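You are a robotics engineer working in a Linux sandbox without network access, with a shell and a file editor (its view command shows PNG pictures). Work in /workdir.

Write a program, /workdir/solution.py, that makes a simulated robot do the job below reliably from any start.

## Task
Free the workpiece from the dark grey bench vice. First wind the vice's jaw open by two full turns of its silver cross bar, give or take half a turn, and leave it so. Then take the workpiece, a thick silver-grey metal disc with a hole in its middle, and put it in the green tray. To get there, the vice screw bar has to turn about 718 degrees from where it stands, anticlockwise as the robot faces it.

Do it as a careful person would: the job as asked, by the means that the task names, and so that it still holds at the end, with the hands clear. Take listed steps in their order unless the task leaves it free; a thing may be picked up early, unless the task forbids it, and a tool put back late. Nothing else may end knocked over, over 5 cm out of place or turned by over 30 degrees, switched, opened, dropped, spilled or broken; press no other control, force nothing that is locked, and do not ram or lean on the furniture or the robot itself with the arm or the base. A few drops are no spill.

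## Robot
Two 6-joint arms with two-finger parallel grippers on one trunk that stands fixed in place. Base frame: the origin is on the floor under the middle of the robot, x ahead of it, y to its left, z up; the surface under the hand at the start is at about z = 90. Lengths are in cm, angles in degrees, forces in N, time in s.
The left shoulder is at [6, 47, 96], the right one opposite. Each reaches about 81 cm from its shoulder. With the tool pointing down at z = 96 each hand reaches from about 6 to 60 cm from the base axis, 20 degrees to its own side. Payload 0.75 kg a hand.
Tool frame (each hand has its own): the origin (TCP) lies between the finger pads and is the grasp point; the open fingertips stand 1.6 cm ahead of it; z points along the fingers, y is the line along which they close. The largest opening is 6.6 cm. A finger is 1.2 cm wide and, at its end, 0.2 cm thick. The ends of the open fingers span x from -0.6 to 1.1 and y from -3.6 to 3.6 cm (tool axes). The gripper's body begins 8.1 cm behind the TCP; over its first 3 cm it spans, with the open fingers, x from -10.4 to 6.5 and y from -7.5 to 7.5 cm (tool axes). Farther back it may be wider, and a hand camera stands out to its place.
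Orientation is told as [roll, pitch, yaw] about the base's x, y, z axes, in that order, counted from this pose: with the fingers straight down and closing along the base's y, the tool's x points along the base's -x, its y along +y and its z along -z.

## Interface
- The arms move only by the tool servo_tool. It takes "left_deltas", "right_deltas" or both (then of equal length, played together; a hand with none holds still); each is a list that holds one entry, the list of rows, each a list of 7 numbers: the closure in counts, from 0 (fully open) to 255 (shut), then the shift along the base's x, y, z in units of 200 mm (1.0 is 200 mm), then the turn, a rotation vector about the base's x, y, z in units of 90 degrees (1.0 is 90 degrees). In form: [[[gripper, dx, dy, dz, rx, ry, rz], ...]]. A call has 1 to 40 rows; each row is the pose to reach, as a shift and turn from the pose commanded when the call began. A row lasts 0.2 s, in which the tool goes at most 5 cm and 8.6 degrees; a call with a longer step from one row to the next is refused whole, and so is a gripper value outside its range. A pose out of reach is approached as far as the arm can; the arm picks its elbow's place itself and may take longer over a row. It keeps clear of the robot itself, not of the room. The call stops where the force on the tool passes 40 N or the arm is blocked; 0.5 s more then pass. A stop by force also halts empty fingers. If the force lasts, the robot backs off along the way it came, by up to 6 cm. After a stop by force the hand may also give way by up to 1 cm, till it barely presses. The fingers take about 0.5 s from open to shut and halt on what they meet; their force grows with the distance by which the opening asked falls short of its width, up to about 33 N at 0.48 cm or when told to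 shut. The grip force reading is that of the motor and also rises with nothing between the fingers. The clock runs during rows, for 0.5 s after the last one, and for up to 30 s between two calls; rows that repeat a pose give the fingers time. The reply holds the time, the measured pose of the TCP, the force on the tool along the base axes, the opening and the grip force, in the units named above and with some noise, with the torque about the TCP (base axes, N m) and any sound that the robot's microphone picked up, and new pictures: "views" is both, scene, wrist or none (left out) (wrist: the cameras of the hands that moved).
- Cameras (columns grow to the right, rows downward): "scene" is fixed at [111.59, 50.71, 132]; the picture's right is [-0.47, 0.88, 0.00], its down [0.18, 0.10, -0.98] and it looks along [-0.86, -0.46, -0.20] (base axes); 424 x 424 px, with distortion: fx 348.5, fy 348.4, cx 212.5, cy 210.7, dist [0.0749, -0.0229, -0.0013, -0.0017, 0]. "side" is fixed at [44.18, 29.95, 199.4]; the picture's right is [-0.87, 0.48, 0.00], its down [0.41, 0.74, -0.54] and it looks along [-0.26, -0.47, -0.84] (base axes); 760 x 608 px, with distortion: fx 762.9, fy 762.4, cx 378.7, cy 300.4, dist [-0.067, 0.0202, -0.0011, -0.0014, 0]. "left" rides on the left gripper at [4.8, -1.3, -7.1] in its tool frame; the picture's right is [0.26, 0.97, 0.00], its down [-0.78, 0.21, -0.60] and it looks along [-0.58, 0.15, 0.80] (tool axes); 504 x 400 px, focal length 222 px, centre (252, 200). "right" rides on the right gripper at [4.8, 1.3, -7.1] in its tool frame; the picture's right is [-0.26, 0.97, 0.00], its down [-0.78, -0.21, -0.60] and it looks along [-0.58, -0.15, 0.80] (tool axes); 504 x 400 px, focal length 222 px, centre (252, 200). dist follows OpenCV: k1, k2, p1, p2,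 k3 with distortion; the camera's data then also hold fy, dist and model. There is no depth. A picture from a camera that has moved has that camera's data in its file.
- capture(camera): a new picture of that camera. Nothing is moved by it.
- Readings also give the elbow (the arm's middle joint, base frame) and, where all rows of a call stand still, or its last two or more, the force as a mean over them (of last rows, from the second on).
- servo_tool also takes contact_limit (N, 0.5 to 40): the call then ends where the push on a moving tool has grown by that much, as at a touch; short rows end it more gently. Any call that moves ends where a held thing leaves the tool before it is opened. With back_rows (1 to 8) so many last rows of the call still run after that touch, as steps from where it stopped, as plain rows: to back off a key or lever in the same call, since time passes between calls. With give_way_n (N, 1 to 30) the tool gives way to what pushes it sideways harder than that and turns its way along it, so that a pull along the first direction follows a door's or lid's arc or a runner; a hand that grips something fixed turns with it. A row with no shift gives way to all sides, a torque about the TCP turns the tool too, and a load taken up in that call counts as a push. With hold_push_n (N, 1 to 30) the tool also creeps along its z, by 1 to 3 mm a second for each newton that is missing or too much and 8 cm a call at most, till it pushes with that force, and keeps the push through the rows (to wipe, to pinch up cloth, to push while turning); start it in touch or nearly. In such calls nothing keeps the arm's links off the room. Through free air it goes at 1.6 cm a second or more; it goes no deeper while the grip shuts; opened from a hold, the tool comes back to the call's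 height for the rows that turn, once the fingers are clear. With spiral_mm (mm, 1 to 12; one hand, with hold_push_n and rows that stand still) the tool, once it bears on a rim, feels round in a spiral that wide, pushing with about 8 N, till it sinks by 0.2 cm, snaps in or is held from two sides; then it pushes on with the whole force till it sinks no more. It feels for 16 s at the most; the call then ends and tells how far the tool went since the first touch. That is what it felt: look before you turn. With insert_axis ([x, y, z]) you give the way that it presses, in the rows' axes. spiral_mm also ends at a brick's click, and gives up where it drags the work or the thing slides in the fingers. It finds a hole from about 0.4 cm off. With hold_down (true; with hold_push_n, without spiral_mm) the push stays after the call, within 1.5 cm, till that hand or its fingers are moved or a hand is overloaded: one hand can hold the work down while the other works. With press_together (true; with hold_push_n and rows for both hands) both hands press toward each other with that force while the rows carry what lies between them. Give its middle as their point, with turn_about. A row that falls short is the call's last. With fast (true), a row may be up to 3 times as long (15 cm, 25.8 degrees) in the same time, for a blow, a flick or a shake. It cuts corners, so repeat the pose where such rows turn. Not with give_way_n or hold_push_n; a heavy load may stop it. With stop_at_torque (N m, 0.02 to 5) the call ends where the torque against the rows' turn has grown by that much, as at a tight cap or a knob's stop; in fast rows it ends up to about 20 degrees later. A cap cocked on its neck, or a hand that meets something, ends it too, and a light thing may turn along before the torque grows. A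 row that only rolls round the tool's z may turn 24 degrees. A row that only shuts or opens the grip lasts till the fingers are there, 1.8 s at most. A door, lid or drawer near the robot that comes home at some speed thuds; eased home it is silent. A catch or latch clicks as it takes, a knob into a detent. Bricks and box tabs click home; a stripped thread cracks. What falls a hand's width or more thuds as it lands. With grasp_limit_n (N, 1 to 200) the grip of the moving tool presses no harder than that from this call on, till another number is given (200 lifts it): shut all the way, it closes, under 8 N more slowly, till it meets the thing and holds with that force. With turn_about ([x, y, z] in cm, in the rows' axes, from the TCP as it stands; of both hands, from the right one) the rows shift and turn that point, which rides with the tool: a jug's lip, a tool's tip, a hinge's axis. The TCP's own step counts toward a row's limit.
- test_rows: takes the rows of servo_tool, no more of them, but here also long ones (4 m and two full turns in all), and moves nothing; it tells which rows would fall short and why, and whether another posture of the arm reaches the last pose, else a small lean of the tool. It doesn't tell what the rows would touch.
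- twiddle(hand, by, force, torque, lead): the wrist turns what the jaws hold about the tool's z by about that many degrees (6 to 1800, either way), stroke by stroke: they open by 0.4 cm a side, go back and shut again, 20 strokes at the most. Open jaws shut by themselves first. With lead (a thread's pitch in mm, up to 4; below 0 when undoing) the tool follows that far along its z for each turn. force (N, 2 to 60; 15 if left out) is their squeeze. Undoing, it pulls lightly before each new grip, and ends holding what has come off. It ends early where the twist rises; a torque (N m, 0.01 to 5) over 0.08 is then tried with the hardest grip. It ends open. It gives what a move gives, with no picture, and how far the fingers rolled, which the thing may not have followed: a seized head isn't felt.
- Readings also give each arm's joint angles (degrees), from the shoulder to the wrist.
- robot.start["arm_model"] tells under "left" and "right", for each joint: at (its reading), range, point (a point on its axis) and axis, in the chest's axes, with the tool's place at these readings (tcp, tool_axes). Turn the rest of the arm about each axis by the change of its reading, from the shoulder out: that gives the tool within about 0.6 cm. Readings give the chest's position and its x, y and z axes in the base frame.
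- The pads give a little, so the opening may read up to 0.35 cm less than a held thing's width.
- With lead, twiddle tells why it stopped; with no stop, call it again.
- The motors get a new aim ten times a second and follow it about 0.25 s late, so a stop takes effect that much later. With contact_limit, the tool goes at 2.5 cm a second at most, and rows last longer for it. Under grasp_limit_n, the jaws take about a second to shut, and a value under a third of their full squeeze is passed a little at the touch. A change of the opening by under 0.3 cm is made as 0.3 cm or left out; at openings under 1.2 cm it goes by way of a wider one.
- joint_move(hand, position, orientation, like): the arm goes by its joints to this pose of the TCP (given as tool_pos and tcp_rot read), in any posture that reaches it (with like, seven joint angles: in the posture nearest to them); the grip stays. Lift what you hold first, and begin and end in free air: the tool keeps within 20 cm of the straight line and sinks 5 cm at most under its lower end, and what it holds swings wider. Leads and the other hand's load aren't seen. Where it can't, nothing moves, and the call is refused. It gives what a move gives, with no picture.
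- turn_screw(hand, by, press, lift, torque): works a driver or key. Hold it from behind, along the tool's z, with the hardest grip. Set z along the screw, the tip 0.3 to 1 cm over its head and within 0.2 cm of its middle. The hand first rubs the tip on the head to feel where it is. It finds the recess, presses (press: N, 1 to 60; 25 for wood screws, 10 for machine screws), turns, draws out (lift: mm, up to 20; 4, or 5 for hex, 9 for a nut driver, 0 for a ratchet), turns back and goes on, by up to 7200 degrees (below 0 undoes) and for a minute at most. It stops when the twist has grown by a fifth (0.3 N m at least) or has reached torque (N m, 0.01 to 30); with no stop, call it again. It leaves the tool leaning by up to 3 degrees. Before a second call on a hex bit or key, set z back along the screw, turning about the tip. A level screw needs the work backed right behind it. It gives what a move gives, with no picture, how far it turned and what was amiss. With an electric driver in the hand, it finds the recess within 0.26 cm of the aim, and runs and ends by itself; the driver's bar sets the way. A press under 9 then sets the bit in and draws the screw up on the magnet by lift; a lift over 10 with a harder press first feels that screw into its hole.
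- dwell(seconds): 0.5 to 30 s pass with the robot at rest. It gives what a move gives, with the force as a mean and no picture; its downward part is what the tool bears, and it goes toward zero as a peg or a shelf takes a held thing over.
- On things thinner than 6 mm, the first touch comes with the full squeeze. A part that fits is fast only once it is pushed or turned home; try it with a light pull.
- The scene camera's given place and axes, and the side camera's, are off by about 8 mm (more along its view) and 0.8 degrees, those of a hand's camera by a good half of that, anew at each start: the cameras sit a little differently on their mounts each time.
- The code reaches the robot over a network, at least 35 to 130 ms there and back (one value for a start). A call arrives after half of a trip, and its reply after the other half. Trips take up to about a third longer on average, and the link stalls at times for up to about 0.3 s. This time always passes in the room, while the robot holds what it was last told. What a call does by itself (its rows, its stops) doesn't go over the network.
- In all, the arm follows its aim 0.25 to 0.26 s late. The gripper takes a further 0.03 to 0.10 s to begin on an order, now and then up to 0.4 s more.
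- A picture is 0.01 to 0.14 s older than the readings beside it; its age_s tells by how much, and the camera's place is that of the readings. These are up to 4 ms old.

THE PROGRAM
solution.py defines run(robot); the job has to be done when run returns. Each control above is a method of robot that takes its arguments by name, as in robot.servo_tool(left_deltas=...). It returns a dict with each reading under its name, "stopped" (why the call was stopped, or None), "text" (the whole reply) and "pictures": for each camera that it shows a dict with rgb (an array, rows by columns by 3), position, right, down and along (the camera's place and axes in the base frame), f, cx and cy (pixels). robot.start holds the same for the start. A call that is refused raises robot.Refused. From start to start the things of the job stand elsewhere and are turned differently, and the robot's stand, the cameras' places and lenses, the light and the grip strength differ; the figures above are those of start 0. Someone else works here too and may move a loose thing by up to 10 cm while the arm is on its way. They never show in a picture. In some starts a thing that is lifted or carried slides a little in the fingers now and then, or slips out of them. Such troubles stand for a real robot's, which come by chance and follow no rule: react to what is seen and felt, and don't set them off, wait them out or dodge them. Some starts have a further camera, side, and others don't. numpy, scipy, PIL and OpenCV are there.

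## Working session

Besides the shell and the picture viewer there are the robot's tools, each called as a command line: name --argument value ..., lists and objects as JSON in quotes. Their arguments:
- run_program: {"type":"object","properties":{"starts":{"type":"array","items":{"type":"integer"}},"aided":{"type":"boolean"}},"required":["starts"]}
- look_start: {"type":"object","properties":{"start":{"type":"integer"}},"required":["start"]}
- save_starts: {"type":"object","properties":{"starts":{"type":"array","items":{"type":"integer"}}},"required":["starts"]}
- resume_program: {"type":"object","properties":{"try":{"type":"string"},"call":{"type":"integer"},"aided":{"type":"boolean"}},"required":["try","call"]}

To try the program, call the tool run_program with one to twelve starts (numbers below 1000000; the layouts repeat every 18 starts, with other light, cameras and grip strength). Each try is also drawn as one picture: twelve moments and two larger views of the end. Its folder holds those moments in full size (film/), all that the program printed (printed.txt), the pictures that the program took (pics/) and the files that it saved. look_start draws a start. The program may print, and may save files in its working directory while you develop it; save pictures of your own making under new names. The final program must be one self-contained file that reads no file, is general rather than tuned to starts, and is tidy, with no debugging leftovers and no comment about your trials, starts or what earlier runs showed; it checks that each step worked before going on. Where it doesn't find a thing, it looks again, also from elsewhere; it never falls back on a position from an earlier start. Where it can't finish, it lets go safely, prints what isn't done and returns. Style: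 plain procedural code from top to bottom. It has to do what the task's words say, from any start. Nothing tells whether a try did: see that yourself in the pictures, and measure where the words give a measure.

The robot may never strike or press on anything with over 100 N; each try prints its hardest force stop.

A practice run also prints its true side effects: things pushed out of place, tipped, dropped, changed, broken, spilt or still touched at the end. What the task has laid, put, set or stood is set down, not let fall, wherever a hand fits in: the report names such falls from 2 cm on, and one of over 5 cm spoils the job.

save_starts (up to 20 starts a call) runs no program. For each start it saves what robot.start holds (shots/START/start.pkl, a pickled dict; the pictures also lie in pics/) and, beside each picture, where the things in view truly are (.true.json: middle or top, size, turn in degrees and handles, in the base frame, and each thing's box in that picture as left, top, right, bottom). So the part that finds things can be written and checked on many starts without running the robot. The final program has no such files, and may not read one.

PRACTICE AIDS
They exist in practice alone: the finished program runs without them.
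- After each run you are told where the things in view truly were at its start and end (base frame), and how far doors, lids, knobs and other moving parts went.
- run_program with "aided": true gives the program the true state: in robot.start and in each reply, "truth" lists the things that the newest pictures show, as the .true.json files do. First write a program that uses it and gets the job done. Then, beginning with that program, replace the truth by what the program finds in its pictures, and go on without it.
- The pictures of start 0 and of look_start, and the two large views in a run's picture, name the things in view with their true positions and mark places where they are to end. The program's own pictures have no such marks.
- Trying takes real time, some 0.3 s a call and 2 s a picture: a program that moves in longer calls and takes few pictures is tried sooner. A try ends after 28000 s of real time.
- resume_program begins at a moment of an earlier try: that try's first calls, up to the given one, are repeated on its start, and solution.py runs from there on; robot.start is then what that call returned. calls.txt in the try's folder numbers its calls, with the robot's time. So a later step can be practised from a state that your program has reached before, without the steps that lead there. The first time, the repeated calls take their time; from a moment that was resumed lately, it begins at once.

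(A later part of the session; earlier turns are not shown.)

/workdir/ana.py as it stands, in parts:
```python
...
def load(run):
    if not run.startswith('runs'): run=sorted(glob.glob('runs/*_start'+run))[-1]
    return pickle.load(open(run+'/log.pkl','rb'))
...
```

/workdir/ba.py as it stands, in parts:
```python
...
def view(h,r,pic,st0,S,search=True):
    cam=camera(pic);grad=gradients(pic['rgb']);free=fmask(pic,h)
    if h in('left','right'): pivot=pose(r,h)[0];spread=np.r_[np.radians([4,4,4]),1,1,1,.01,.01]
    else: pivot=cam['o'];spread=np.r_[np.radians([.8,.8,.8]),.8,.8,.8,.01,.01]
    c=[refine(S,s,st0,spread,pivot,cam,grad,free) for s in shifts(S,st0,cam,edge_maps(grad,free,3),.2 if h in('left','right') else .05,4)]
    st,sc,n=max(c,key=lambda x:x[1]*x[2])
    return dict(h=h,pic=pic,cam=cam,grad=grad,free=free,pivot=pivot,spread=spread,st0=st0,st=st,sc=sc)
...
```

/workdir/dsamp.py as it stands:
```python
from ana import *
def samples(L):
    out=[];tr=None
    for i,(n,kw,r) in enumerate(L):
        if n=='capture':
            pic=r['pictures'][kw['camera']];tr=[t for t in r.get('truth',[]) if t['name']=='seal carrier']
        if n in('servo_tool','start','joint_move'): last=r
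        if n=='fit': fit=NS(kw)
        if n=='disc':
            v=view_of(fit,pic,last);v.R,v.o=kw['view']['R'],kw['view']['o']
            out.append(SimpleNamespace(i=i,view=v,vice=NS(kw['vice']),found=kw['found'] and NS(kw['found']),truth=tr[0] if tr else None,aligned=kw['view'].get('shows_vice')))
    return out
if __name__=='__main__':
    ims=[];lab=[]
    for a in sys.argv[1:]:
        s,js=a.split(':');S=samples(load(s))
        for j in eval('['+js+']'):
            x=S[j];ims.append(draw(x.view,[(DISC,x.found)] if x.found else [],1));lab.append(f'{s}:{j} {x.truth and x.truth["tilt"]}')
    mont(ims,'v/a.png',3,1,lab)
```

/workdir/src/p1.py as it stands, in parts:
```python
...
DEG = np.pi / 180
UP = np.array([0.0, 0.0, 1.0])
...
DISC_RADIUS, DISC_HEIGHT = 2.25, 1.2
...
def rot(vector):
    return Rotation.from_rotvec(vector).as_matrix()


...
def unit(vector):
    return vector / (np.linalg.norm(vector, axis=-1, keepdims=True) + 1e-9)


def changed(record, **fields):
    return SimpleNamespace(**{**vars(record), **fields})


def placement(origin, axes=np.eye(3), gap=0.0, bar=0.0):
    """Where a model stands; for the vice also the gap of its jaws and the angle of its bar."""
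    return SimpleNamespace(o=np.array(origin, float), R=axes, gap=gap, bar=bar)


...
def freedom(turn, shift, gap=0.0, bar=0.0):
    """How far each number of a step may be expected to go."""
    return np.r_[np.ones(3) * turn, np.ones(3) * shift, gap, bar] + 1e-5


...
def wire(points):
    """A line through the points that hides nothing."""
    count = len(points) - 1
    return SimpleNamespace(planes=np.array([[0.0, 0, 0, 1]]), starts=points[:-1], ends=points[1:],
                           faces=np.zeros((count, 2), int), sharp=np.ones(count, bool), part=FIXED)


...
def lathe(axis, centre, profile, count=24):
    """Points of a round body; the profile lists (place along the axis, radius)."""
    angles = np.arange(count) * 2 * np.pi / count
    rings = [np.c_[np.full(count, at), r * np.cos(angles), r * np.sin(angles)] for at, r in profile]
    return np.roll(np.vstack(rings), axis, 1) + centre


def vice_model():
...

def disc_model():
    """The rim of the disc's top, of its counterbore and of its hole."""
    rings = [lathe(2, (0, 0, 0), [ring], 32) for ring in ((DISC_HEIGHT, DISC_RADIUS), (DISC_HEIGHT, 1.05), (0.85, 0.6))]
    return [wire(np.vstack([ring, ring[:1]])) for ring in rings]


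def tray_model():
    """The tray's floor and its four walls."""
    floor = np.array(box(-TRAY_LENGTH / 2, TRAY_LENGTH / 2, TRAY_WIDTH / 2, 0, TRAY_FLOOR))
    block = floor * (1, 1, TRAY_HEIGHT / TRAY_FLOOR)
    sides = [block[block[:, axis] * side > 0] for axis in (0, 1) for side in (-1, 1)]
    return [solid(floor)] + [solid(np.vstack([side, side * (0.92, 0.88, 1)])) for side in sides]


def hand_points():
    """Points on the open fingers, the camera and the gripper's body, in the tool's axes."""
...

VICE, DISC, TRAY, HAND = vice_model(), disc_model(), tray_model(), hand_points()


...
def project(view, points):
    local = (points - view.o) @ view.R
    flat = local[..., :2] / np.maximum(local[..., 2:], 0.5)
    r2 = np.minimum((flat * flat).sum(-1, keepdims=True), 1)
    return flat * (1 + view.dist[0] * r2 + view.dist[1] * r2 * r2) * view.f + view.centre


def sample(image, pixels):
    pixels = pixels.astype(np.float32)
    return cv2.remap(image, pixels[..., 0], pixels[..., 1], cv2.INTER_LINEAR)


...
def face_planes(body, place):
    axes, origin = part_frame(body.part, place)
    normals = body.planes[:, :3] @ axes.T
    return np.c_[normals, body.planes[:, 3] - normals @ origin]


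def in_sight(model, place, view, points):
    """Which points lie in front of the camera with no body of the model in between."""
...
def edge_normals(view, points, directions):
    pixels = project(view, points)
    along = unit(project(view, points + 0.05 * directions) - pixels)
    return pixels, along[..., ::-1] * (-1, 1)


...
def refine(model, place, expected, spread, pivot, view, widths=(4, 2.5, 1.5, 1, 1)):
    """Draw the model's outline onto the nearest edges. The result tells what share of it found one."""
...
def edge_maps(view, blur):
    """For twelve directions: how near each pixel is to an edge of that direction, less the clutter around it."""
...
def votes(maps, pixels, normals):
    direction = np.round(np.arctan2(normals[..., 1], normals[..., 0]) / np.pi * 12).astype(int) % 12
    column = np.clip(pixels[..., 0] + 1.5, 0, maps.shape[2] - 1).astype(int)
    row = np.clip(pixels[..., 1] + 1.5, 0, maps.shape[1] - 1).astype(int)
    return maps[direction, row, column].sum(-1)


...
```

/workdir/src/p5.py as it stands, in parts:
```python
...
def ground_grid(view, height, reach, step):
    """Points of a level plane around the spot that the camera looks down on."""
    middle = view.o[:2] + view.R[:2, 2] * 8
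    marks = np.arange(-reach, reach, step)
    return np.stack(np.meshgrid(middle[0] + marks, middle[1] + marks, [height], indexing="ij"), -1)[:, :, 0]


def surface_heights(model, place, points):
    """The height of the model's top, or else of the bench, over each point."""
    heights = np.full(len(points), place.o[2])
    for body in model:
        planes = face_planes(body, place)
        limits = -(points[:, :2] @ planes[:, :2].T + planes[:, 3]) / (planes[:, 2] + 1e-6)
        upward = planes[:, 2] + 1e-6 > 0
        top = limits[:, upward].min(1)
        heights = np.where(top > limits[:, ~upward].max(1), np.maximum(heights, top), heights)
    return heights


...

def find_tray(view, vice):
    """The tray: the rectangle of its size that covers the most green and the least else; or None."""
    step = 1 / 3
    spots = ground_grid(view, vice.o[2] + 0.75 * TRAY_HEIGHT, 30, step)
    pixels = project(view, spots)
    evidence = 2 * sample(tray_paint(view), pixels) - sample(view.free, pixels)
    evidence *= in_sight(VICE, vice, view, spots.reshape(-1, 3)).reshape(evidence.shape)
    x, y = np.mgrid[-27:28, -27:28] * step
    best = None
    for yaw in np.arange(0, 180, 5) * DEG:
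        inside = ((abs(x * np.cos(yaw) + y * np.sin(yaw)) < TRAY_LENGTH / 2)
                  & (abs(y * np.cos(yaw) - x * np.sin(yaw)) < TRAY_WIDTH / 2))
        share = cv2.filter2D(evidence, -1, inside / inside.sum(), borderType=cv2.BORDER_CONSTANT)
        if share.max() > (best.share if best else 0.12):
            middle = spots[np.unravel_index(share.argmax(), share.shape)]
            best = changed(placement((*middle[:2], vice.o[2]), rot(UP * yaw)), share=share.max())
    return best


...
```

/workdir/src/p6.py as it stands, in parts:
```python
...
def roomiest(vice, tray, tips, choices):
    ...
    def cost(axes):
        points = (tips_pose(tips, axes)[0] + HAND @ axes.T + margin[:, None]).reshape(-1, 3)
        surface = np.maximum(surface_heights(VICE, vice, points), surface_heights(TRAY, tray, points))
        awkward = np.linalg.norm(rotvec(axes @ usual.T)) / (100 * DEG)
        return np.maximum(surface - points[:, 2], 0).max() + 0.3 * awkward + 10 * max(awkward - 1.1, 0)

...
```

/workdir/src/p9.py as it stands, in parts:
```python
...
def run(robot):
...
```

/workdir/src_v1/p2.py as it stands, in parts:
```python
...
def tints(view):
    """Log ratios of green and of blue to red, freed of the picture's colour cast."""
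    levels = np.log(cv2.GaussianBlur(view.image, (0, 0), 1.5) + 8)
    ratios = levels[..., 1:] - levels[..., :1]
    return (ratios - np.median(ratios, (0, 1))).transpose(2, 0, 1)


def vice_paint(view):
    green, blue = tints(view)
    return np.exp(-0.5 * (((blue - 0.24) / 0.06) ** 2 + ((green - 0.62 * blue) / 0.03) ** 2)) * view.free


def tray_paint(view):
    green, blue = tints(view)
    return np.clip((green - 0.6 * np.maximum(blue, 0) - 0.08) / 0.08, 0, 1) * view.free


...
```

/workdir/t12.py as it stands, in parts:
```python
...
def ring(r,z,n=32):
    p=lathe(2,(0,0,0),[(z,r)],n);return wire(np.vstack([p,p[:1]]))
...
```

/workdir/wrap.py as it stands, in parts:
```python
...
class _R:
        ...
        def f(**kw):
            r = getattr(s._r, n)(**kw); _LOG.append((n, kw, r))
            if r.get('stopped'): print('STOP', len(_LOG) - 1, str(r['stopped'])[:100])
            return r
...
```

View /workdir/v/a.png

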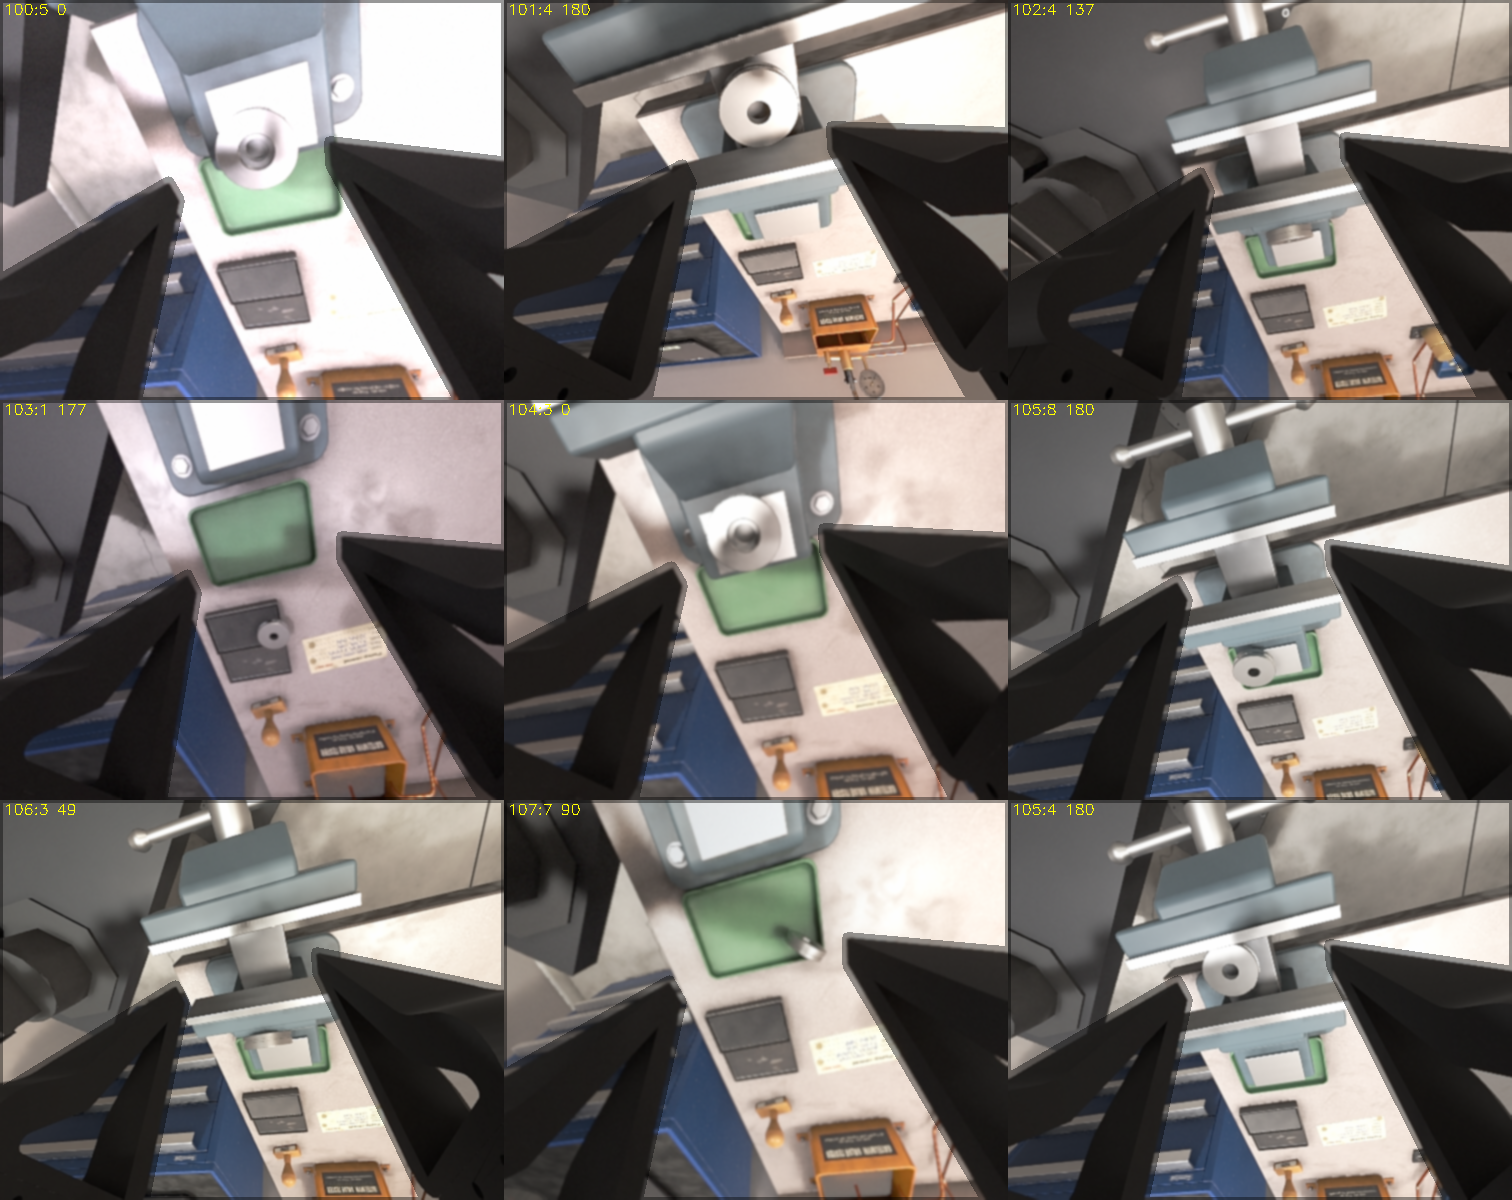

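```bash
cd /workdir && python3 - <<'E'
p=open('src/p1.py').read()
old=p[p.index('def disc_model():'):p.index('def tray_model():')]
new='''def face_model(*rings):
    """The rim of the disc's upper face and further rings, each given as (depth, radius)."""
    circles = [lathe(2, (0, 0, 0), [(DISC_HEIGHT - depth, radius)], 32) for depth, radius in ((0, DISC_RADIUS),) + rings]
    return [wire(np.vstack([circle, circle[:1]])) for circle in circles]


'''
p=p.replace(old,new)
p=p.replace('''VICE, DISC, TRAY, HAND = vice_model(), disc_model(), tray_model(), hand_points()
''','''VICE, TRAY, HAND = vice_model(), tray_model(), hand_points()
BORED_FACE, PLAIN_FACE = face_model((0, 1.05), (0.35, 0.6)), face_model((0, 0.6))
''')
open('src/p1.py','w').write(p)
p=open('src/p5.py').read()
old=p[p.index('def surface_heights'):p.index('def find_tray')]
new='''def surface_heights(vice, tray, points):
    """The height of the vice's top, the tray or else the bench at each point."""
    heights = np.full(len(points), vice.o[2])
    for body, place in [(body, vice) for body in VICE] + [(body, tray) for body in TRAY]:
        planes = face_planes(body, place)
        limits = -(points[:, :2] @ planes[:, :2].T + planes[:, 3]) / (planes[:, 2] + 1e-6)
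        upward = planes[:, 2] + 1e-6 > 0
        top = limits[:, upward].min(1)
        heights = np.where(top > limits[:, ~upward].max(1), np.maximum(heights, top), heights)
    return heights


def resting_poses(ground, step):
    """For a disc over each point of a grid of heights: its height and axes where it lies lowest."""
    slopes = rot([(0, 0, 0)] + [tilt * DEG * np.array([np.cos(way), np.sin(way), 0])
                                for tilt in (16, 32, 48) for way in np.arange(0, 360, 22.5) * DEG])
    underside = lathe(2, (0, 0, 0), [(0, 0.4 * DISC_RADIUS), (0, 0.9 * DISC_RADIUS)], 12)
    heights = np.array([np.max([np.roll(ground, -np.round(point[:2] / step).astype(int), (0, 1)) - point[2]
                                for point in underside @ slope.T], 0) for slope in slopes])
    return heights.min(0).ravel(), slopes[heights.argmin(0).ravel()]


def find_disc(view, vice, tray):
    """The disc, wherever the view shows it lying or leaning on the vice, the tray, the bench or a flat thing; or None."""
    step = 0.25
    grid = ground_grid(view, 0, 24, step)
    spots = grid.reshape(-1, 3)
    heights, slopes = resting_poses(surface_heights(vice, tray, spots).reshape(grid.shape[:2]), step)
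    marks = np.vstack([ring.starts[::2] for ring in BORED_FACE]) @ slopes.transpose(0, 2, 1)
    directions = np.vstack([(ring.ends - ring.starts)[::2] for ring in BORED_FACE]) @ slopes.transpose(0, 2, 1)
    maps, fits = edge_maps(view, 3), []
    for lowest in (vice.o[2], vice.o[2] + 1.5):
        spots[:, 2] = np.maximum(heights, lowest)
        score = votes(maps, *edge_normals(view, spots[:, None] + marks, directions))
        score *= in_sight(VICE, vice, view, spots + slopes[:, :, 2] * DISC_HEIGHT)
        peaks = np.flatnonzero(score == ndimage.maximum_filter(score.reshape(grid.shape[:2]), 5).ravel())
        fits += [match_disc(view, vice, placement(spots[k], slopes[k]), tilt=8 * DEG, least=LEAST)
                 for k in peaks[np.argsort(-score[peaks])[:8]]]
    if ALL: return list(filter(None,fits))
    return max(filter(None, fits), key=lambda fit: fit.match, default=None)


def match_disc(view, vice, disc, tilt=2 * DEG, least=0.42):
    """The disc, either face up, near the place where it is expected; or None."""
    spread = freedom(tilt, np.array([0.6, 0.6, 0.3]))
    fit = max((refine(face, disc, disc, spread, disc.o, changed(view, vice=vice)) for face in (BORED_FACE, PLAIN_FACE)),
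              key=lambda fit: fit.match)
    return fit if fit.match > least and unit(view.o - fit.o) @ fit.R[:, 2] > 0.5 else None

LEAST=0.3;ALL=True

'''
p=p.replace(old,new)
open('src/p5.py','w').write(p)
p=open('src/p6.py').read()
p=p.replace("surface = np.maximum(surface_heights(VICE, vice, points), surface_heights(TRAY, tray, points))","surface = surface_heights(vice, tray, points)")
open('src/p6.py','w').write(p)
E
cat > t15.py <<'E'
from dsamp import *
from multiprocessing import Pool
def job(run):
    L=load(run);out=[]
    for j,x in enumerate(samples(L)):
        tray=placement(x.vice.o+x.vice.R@(-17,1,0),x.vice.R@rot(UP*np.pi/2))
        t=time.time();F=find_disc(x.view,x.vice,tray);t=time.time()-t
        if x.truth is None: tc=np.array([999,999,999.])
        else: tc=np.array(x.truth['centre'])
        good=[f for f in F if np.linalg.norm(f.o+.6*f.R[:,2]-tc)<2.3];bad=[f for f in F if not any(f is g for g in good)]
        g=max(good,key=lambda f:f.match,default=None);b=max(bad,key=lambda f:f.match,default=None)
        d=lambda f:'-' if f is None else f'{f.match:.2f} M{f.merit:3.0f} {(x.vice.R.T@(f.o-x.vice.o)).round(1)} t{np.arccos(f.R[2,2])/DEG:2.0f} v{unit(x.view.o-f.o)@f.R[:,2]:.2f}'
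        out.append(f'{run[-3:]}:{j} {x.truth and x.truth["tilt"]} cam{(x.vice.R.T@(x.view.o-x.vice.o)).round(0)} | {d(g)} | {d(b)}')
    return out
if __name__=='__main__':
    with Pool(8) as P:
        for o in P.map(job,sys.argv[1:]): print('\n'.join(o))
E
nproc; time OMP_NUM_THREADS=1 python3 t15.py 100 101 102 103 104 105 106 107
```

```text
2
Still running in the background as job /tmp/bash_jobs.1000/1d16c18136d7 (pid 3200).
```

```bash
sleep 30; cat /tmp/bash_jobs.1000/1d16c18136d7/stdout; cat /tmp/bash_jobs.1000/1d16c18136d7/stderr | tail; ps aux | grep t15 | head; free -g
```

```text
2
agent     3238  0.0  0.0   4320  2664 ?        S    11:30   0:00 grep t15
               total        used        free      shared  buff/cache   available
Mem:               3           0           3           0           0           3
Swap:              0           0           0
```

```bash
kill -- -$(cat /tmp/bash_jobs.1000/1d16c18136d7/pid); cd /workdir && sed -i "s/    with Pool(8) as P:/    if 1:/; s/P.map(job/map(job/" t15.py && time python3 t15.py 100 101 102 103 104 105 106 107
```

```text
100:0 0 cam[ 8. -2. 26.] | 0.72 M 39 [3.4 0.5 8.6] t 1 v0.95 | -
100:1 0 cam[-13.  -1.  27.] | 0.52 M 29 [-10.4   0.9   9.6] t 4 v0.99 | 0.52 M 18 [-10.   -4.2   8.5] t46 v0.56
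100:2 0 cam[ 8. -2. 26.] | 0.64 M 25 [-10.3   0.9   9.4] t 1 v0.66 | 0.33 M  5 [-20.4   2.1   1.6] t18 v0.85
100:3 0 cam[-12.  -1.  27.] | - | 0.52 M 17 [-9.3 -4.3  8.5] t45 v0.58
100:4 0 cam[ 7. -2. 26.] | 0.60 M 24 [-10.2   0.7   9.4] t 1 v0.69 | 0.32 M  5 [-19.5   1.8   1.5] t16 v0.85
100:5 0 cam[-7. -0. 23.] | 0.58 M 34 [-10.2   0.7   9.6] t 3 v0.98 | 0.38 M 13 [-9.1 -5.7  2.2] t34 v0.67
100:6 0 cam[-12.  -1.  28.] | 0.42 M 20 [-9.6  0.7  9.6] t 3 v0.99 | 0.49 M 15 [-9.1 -4.4  7.9] t44 v0.59
100:7 0 cam[ 8. -2. 26.] | 0.64 M 26 [-10.2   0.8   9.4] t 1 v0.68 | 0.33 M  2 [-20.    1.6   1.6] t15 v0.83
100:8 0 cam[-12.  -1.  27.] | 0.62 M 30 [-8.7  0.9  9.6] t 4 v0.99 | 0.45 M 16 [-8.6 -6.5  1.1] t 1 v0.98
100:9 0 cam[ 7. -2. 26.] | 0.59 M 24 [-9.4  0.9  9.4] t 1 v0.68 | -
100:10 0 cam[-13.  -1.  26.] | 0.89 M 30 [-17.7   1.1   0.4] t 1 v0.98 | 0.47 M 16 [-9.2 -6.3  1.4] t 2 v0.96
101:0 0 cam[ 8. -2. 27.] | 0.79 M 42 [3.4 0.5 8.6] t 1 v0.96 | -
101:1 0 cam[-12.  -1.  28.] | 0.67 M 35 [-9.5  0.7  9.6] t 2 v0.99 | 0.50 M 17 [-8.5 -6.5  1.1] t 1 v0.97
101:2 180 cam[-13.  -1.  28.] | - | 0.47 M 17 [-9.1 -6.5  1.1] t 1 v0.97
101:3 180 cam[ 8. -2. 27.] | 0.80 M 33 [2.3 0.2 8.6] t 2 v0.95 | -
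101:4 180 cam[ 8. -0. 22.] | 0.75 M 47 [2.4 0.2 8.6] t 2 v0.91 | -
101:5 180 cam[-13.  -1.  29.] | - | 0.57 M 18 [-10.   -4.2   8.5] t44 v0.58
101:6 180 cam[ 8. -2. 27.] | 0.79 M 34 [2.3 0.2 8.6] t 1 v0.94 | -
101:7 180 cam[ 5. -1. 20.] | - | -
101:8 0 cam[-13.  -1.  27.] | 0.70 M 20 [-38.3  -2.9  -0. ] t 2 v0.72 | 0.65 M 18 [-36.9  -2.8   1.4] t 5 v0.68
101:9 0 cam[-13.  -1.  29.] | 0.68 M 17 [-38.6  -2.3  -0.1] t 2 v0.73 | 0.61 M 11 [-37.2  -2.4   1.4] t 4 v0.71
101:10 0 cam[-31.  -2.  20.] | 0.76 M 39 [-39.4  -2.7  -0.1] t 4 v0.90 | 0.40 M  7 [-56.1   8.5  -0. ] t 2 v0.56
101:11 0 cam[-13.  -2.  29.] | 0.68 M 18 [-38.4  -3.9  -0.1] t 2 v0.73 | 0.64 M 16 [-37.   -3.8   1.4] t 5 v0.70
101:12 0 cam[-29.  -3.  21.] | 0.74 M 34 [-39.1  -4.4  -0.1] t 4 v0.88 | 0.39 M  6 [-56.2   8.5  -0. ] t 2 v0.56
101:13 0 cam[-13.  -2.  29.] | 0.72 M 19 [-38.3  -3.8  -0. ] t 2 v0.73 | 0.66 M 17 [-36.9  -3.7   1.4] t 5 v0.70
102:0 0 cam[ 9. -1. 28.] | 0.78 M 26 [3.4 0.5 8.6] t 2 v0.96 | -
102:1 180 cam[-13.  -1.  28.] | - | 0.54 M 19 [-9.9 -4.5  7.9] t42 v0.63
102:2 180 cam[ 9. -1. 27.] | 0.87 M 35 [2.9 0.6 8.6] t 1 v0.95 | -
102:3 137 cam[-13.  -1.  28.] | - | 0.47 M 17 [-9.1 -6.5  1.1] t 2 v0.97
102:4 137 cam[ 9. -0. 28.] | - | 0.31 M  3 [-15.5  13.8   1.6] t 1 v0.68
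102:5 137 cam[-0. 12. 29.] | - | 0.33 M  5 [-9.1  6.8  1.5] t 2 v0.94
102:6 137 cam[  1. -13.  28.] | - | 0.38 M 12 [-2.8 -2.7 12. ] t37 v0.53
102:7 137 cam[-19.  11.  28.] | - | -
102:8 137 cam[-18. -12.  29.] | - | -
102:9 137 cam[-26.  -1.  27.] | - | 0.41 M  8 [-52.5   6.9   1.5] t 6 v0.60
103:0 0 cam[ 9. -1. 28.] | 0.77 M 38 [3.5 0.6 8.6] t 0 v0.96 | -
103:1 177 cam[-13.  -0.  28.] | 0.73 M 17 [-31.2   1.5   1.5] t 2 v0.83 | 0.43 M 14 [-9.2 -5.8  2.2] t35 v0.67
103:2 177 cam[ 9. -1. 28.] | - | -
103:3 177 cam[ 0. 12. 28.] | - | 0.37 M  6 [-9.1  6.7  1.2] t 1 v0.93
103:4 177 cam[-1. -9. 28.] | - | -
103:5 177 cam[-18.  11.  28.] | - | -
103:6 177 cam[-19.  -8.  28.] | 0.82 M 21 [-31.8   1.4   1.5] t 3 v0.88 | 0.36 M  6 [-46.6   3.3   1.6] t 2 v0.63
103:7 177 cam[-26.  -1.  26.] | 0.78 M 26 [-32.1   1.4   1.6] t 3 v0.98 | 0.42 M  7 [-48.7   3.9   0. ] t 1 v0.75
104:0 0 cam[ 8. -1. 27.] | 0.72 M 26 [3.4 0.6 8.6] t 1 v0.96 | -
104:1 0 cam[-13.  -2.  28.] | - | 0.46 M 14 [-10.1  -4.6   7.7] t43 v0.66
104:2 0 cam[ 8. -1. 27.] | 0.68 M 28 [-8.4  0.2  9.4] t 0 v0.72 | -
104:3 0 cam[-6. -2. 25.] | 0.56 M 29 [-8.4  0.1  9.7] t 3 v0.99 | 0.39 M 13 [-9.1 -6.5  1.1] t 2 v0.98
104:4 0 cam[-13.  -2.  28.] | - | 0.55 M 18 [-10.   -4.5   7.9] t43 v0.61
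104:5 0 cam[ 8. -1. 27.] | 0.67 M 28 [-8.4  0.2  9.4] t 0 v0.74 | -
104:6 0 cam[-5. -2. 24.] | 0.55 M 40 [-8.4  0.1  9.7] t 2 v0.98 | 0.37 M 12 [-9.  -6.4  1.4] t 0 v0.97
104:7 0 cam[-13.  -2.  28.] | - | 0.56 M 18 [-10.   -4.5   7.9] t43 v0.61
104:8 0 cam[ 8. -1. 27.] | 0.66 M 28 [-8.4  0.2  9.4] t 0 v0.73 | -
104:9 0 cam[-13.  -2.  28.] | 0.68 M 31 [-8.9  0.8  9.5] t 3 v0.97 | 0.43 M 15 [-9.2 -6.4  1.5] t 2 v0.97
104:10 0 cam[-14.  -2.  28.] | - | 0.55 M 18 [-10.1  -4.5   7.9] t43 v0.63
104:11 0 cam[ 9. -1. 27.] | 0.69 M 28 [-8.   0.9  9.4] t 1 v0.74 | -
104:12 0 cam[-13.  -1.  29.] | 0.85 M 27 [-17.6   0.8   0.4] t 1 v0.99 | 0.55 M 16 [-10.   -4.4   7.9] t44 v0.60
105:0 0 cam[ 9. -3. 27.] | 0.74 M 38 [3.4 0.5 8.6] t 3 v0.94 | -
105:1 0 cam[-13.   0.  28.] | - | 0.48 M 14 [-9.9 -4.   8.8] t47 v0.51
105:2 0 cam[ 9. -4. 26.] | 0.76 M 42 [3.4 0.3 8.6] t 2 v0.93 | -
105:3 180 cam[-13.  -0.  28.] | - | 0.48 M 14 [-9.8 -4.   8.7] t47 v0.51
105:4 180 cam[ 9. -4. 26.] | 0.77 M 29 [3.1 1.1 8.6] t 1 v0.92 | -
105:5 180 cam[ 1. 12. 28.] | - | -
105:6 180 cam[-2. -9. 28.] | 0.87 M 52 [3.1 1.1 8.6] t 1 v0.88 | 0.30 M  8 [-9.1 -6.6  1.1] t 1 v0.96
105:7 180 cam[-13.  -1.  26.] | - | 0.53 M 15 [-10.   -4.    8.7] t48 v0.51
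105:8 180 cam[ 9. -3. 27.] | - | 0.74 M 22 [-8.3  2.3  9.4] t 0 v0.71
105:9 180 cam[ 1. 12. 28.] | - | -
105:10 180 cam[-2. -8. 28.] | - | 0.32 M  9 [-8.9 -6.7  1.5] t 1 v0.96
105:11 180 cam[-18.  10.  27.] | - | -
105:12 180 cam[-18.  -2.  28.] | - | -
105:13 180 cam[-19.  -2.  27.] | - | 0.31 M  3 [-47.    1.9   1.4] t 1 v0.67
106:0 0 cam[ 8. -2. 27.] | 0.78 M 28 [3.4 0.5 8.5] t 2 v0.96 | -
106:1 0 cam[-12.  -2.  28.] | 0.70 M 52 [-8.3  0.5  9.4] t 1 v0.97 | 0.43 M 15 [-9.7 -4.5  7.9] t42 v0.65
106:2 49 cam[-13.  -2.  28.] | - | 0.52 M 19 [-9.8 -4.5  7.9] t42 v0.65
106:3 49 cam[ 9. -2. 27.] | - | -
106:4 49 cam[ 1. 11. 29.] | - | -
106:5 49 cam[ -0. -14.  27.] | - | 0.43 M 21 [-3.3 -0.7 12. ] t30 v0.54
106:6 49 cam[-18.  10.  27.] | - | -
106:7 49 cam[-17.  -8.  28.] | - | 0.34 M  6 [-37.8 -13.5   1.4] t 2 v0.76
106:8 49 cam[-20.  -7.  28.] | - | 0.32 M  4 [-42.5   2.8  -0. ] t 2 v0.73
107:0 0 cam[ 8. -1. 26.] | 0.74 M 41 [3.4 0.5 8.6] t 1 v0.97 | -
107:1 0 cam[-13.  -2.  26.] | - | 0.43 M 16 [-9.1 -6.5  1.1] t 2 v0.97
107:2 0 cam[ 8. -1. 26.] | 0.76 M 47 [3.  0.6 8.6] t 2 v0.96 | -
107:3 0 cam[-13.  -2.  26.] | - | 0.43 M 16 [-9.2 -6.3  1.4] t 2 v0.96
107:4 0 cam[ 8. -1. 26.] | 0.65 M 28 [-8.   0.5  9.4] t 1 v0.71 | -
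107:5 180 cam[-13.  -1.  26.] | 0.90 M 31 [-19.2   0.3   0.4] t 1 v0.97 | 0.44 M 14 [-9.  -6.4  1.1] t 1 v0.96
107:6 180 cam[-17.  -1.  10.] | 0.55 M 39 [-19.9   0.1   0.5] t 9 v0.96 | -
107:7 90 cam[-13.  -1.  26.] | - | 0.45 M 12 [-9.  -6.5  1.1] t 1 v0.96
107:8 90 cam[ 9. -0. 27.] | - | -
107:9 90 cam[-0. 11. 27.] | - | 0.31 M  3 [-26.4  22.1   1.4] t 2 v0.65
107:10 90 cam[ -0. -13.  26.] | 0.50 M 13 [-19.6  -4.4   1.6] t14 v0.72 | 0.34 M  7 [-8.9 -6.8  1.6] t 1 v0.92
107:11 90 cam[-19.  10.  26.] | - | 0.38 M  5 [-38.9  27.1   1.4] t18 v0.87
107:12 90 cam[-18. -13.  27.] | - | -
107:13 90 cam[-27.  -2.  25.] | - | 0.41 M  6 [-55.9   8.8   0.1] t 2 v0.61
real	2m30.609s
user	3m8.164s
sys	0m16.084s
```

```bash
cd /workdir && cat > t16.py <<'E'
from dsamp import *
def job(run):
    L=load(run);out=[]
    for j,x in enumerate(samples(L)):
        tray=placement(x.vice.o+x.vice.R@(-17,1,0),x.vice.R@rot(UP*np.pi/2))
        F=[f for f in find_disc(x.view,x.vice,tray) if f.match>.42]
        vp,tp=vice_paint(x.view),tray_paint(x.view);g,b=tints(x.view)
        for f in F:
            px=project(x.view,f.o+lathe(2,(0,0,0),[(1.2,1.3),(1.2,1.9)])@f.R.T)[None]
            ok=x.truth and np.linalg.norm(f.o+.6*f.R[:,2]-x.truth['centre'])<2.8
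            out.append((bool(ok),f.match,sample(vp,px).mean(),sample(tp,px).mean(),np.median(sample(g,px)),np.median(sample(b,px)),int(run),j))
    return out
A=np.array([o for r in sys.argv[1:] for o in job(r)]);np.save('v/A.npy',A)
for k in(1,0):
    a=A[A[:,0]==k];print(k,len(a));print(np.percentile(a[:,1:6],[0,5,25,50,75,95,100],axis=0).round(2))
E
python3 t16.py 100 101 102 103 104 105 106 107
```

```text
1 95
[[ 0.42  0.    0.   -0.03 -0.05]
 [ 0.5   0.    0.   -0.02 -0.04]
 [ 0.63  0.    0.    0.    0.  ]
 [ 0.71  0.01  0.    0.03  0.04]
 [ 0.77  0.06  0.    0.05  0.06]
 [ 0.87  0.27  0.    0.1   0.14]
 [ 0.9   0.51  0.51  0.12  0.17]]
0 81
[[ 0.42  0.    0.   -0.02 -0.04]
 [ 0.42  0.01  0.    0.02  0.05]
 [ 0.44  0.2   0.    0.09  0.14]
 [ 0.46  0.36  0.    0.11  0.16]
 [ 0.5   0.46  0.    0.11  0.17]
 [ 0.61  0.55  0.    0.12  0.19]
 [ 0.66  0.64  0.    0.14  0.21]]
```

```bash
cd /workdir && python3 - <<'E'
import numpy as np
np.set_printoptions(precision=2,suppress=True,linewidth=200)
A=np.load('v/A.npy')
print(A[(A[:,0]==1)&(A[:,2]+A[:,3]>.15)])
print(A[(A[:,0]==0)&(A[:,1]>.47)])
E
```

```text
[[  1.     0.67   0.51   0.     0.1    0.17 101.     1.  ]
 [  1.     0.67   0.51   0.     0.1    0.17 101.     1.  ]
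 [  1.     0.76   0.24   0.     0.07   0.1  101.    10.  ]
 [  1.     0.63   0.23   0.     0.07   0.09 101.    10.  ]
 [  1.     0.74   0.28   0.     0.09   0.12 101.    12.  ]
 [  1.     0.59   0.26   0.     0.08   0.11 101.    12.  ]
 [  1.     0.68   0.39   0.     0.11   0.17 104.     9.  ]
 [  1.     0.68   0.39   0.     0.11   0.17 104.     9.  ]
 [  1.     0.7    0.17   0.     0.06   0.14 106.     1.  ]
 [  1.     0.7    0.17   0.     0.06   0.14 106.     1.  ]
 [  1.     0.49   0.     0.51   0.12   0.01 107.    10.  ]
 [  1.     0.5    0.     0.51   0.12   0.01 107.    10.  ]
 [  1.     0.44   0.     0.41   0.09   0.01 107.    10.  ]]
[[  0.     0.5    0.55   0.     0.11   0.17 100.     1.  ]
 [  0.     0.52   0.37   0.     0.11   0.17 100.     1.  ]
 [  0.     0.52   0.31   0.     0.1    0.16 100.     3.  ]
 [  0.     0.49   0.4    0.     0.11   0.17 100.     6.  ]
 [  0.     0.5    0.25   0.     0.1    0.14 101.     1.  ]
 [  0.     0.49   0.25   0.     0.1    0.14 101.     1.  ]
 [  0.     0.47   0.29   0.     0.1    0.15 101.     2.  ]
 [  0.     0.57   0.17   0.     0.09   0.13 101.     5.  ]
 [  0.     0.57   0.17   0.     0.09   0.13 101.     5.  ]
 [  0.     0.65   0.     0.    -0.02  -0.04 101.     8.  ]
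 [  0.     0.61   0.     0.    -0.02  -0.04 101.     9.  ]
 [  0.     0.48   0.19   0.     0.09   0.13 101.    11.  ]
 [  0.     0.64   0.     0.    -0.01  -0.04 101.    11.  ]
 [  0.     0.49   0.18   0.     0.09   0.13 101.    11.  ]
 [  0.     0.48   0.2    0.     0.1    0.14 101.    13.  ]
 [  0.     0.61   0.16   0.     0.09   0.13 101.    13.  ]
 [  0.     0.66   0.     0.    -0.01  -0.04 101.    13.  ]
 [  0.     0.47   0.2    0.     0.1    0.14 101.    13.  ]
 [  0.     0.61   0.16   0.     0.09   0.13 101.    13.  ]
 [  0.     0.54   0.48   0.     0.11   0.17 102.     1.  ]
 [  0.     0.47   0.44   0.     0.11   0.17 102.     3.  ]
 [  0.     0.55   0.43   0.     0.11   0.17 104.     4.  ]
 [  0.     0.55   0.43   0.     0.11   0.17 104.     4.  ]
 [  0.     0.56   0.43   0.     0.11   0.17 104.     7.  ]
 [  0.     0.55   0.39   0.     0.11   0.17 104.    10.  ]
 [  0.     0.55   0.4    0.     0.11   0.17 104.    12.  ]
 [  0.     0.55   0.4    0.     0.11   0.17 104.    12.  ]
 [  0.     0.48   0.36   0.     0.1    0.16 105.     1.  ]
 [  0.     0.48   0.36   0.     0.1    0.16 105.     1.  ]
 [  0.     0.48   0.36   0.     0.11   0.17 105.     3.  ]
 [  0.     0.48   0.36   0.     0.11   0.17 105.     3.  ]
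 [  0.     0.49   0.41   0.     0.11   0.17 105.     7.  ]
 [  0.     0.53   0.31   0.     0.05   0.1  105.     7.  ]
 [  0.     0.49   0.41   0.     0.11   0.17 105.     7.  ]
 [  0.     0.52   0.37   0.     0.11   0.16 106.     2.  ]
 [  0.     0.52   0.37   0.     0.11   0.16 106.     2.  ]]
```

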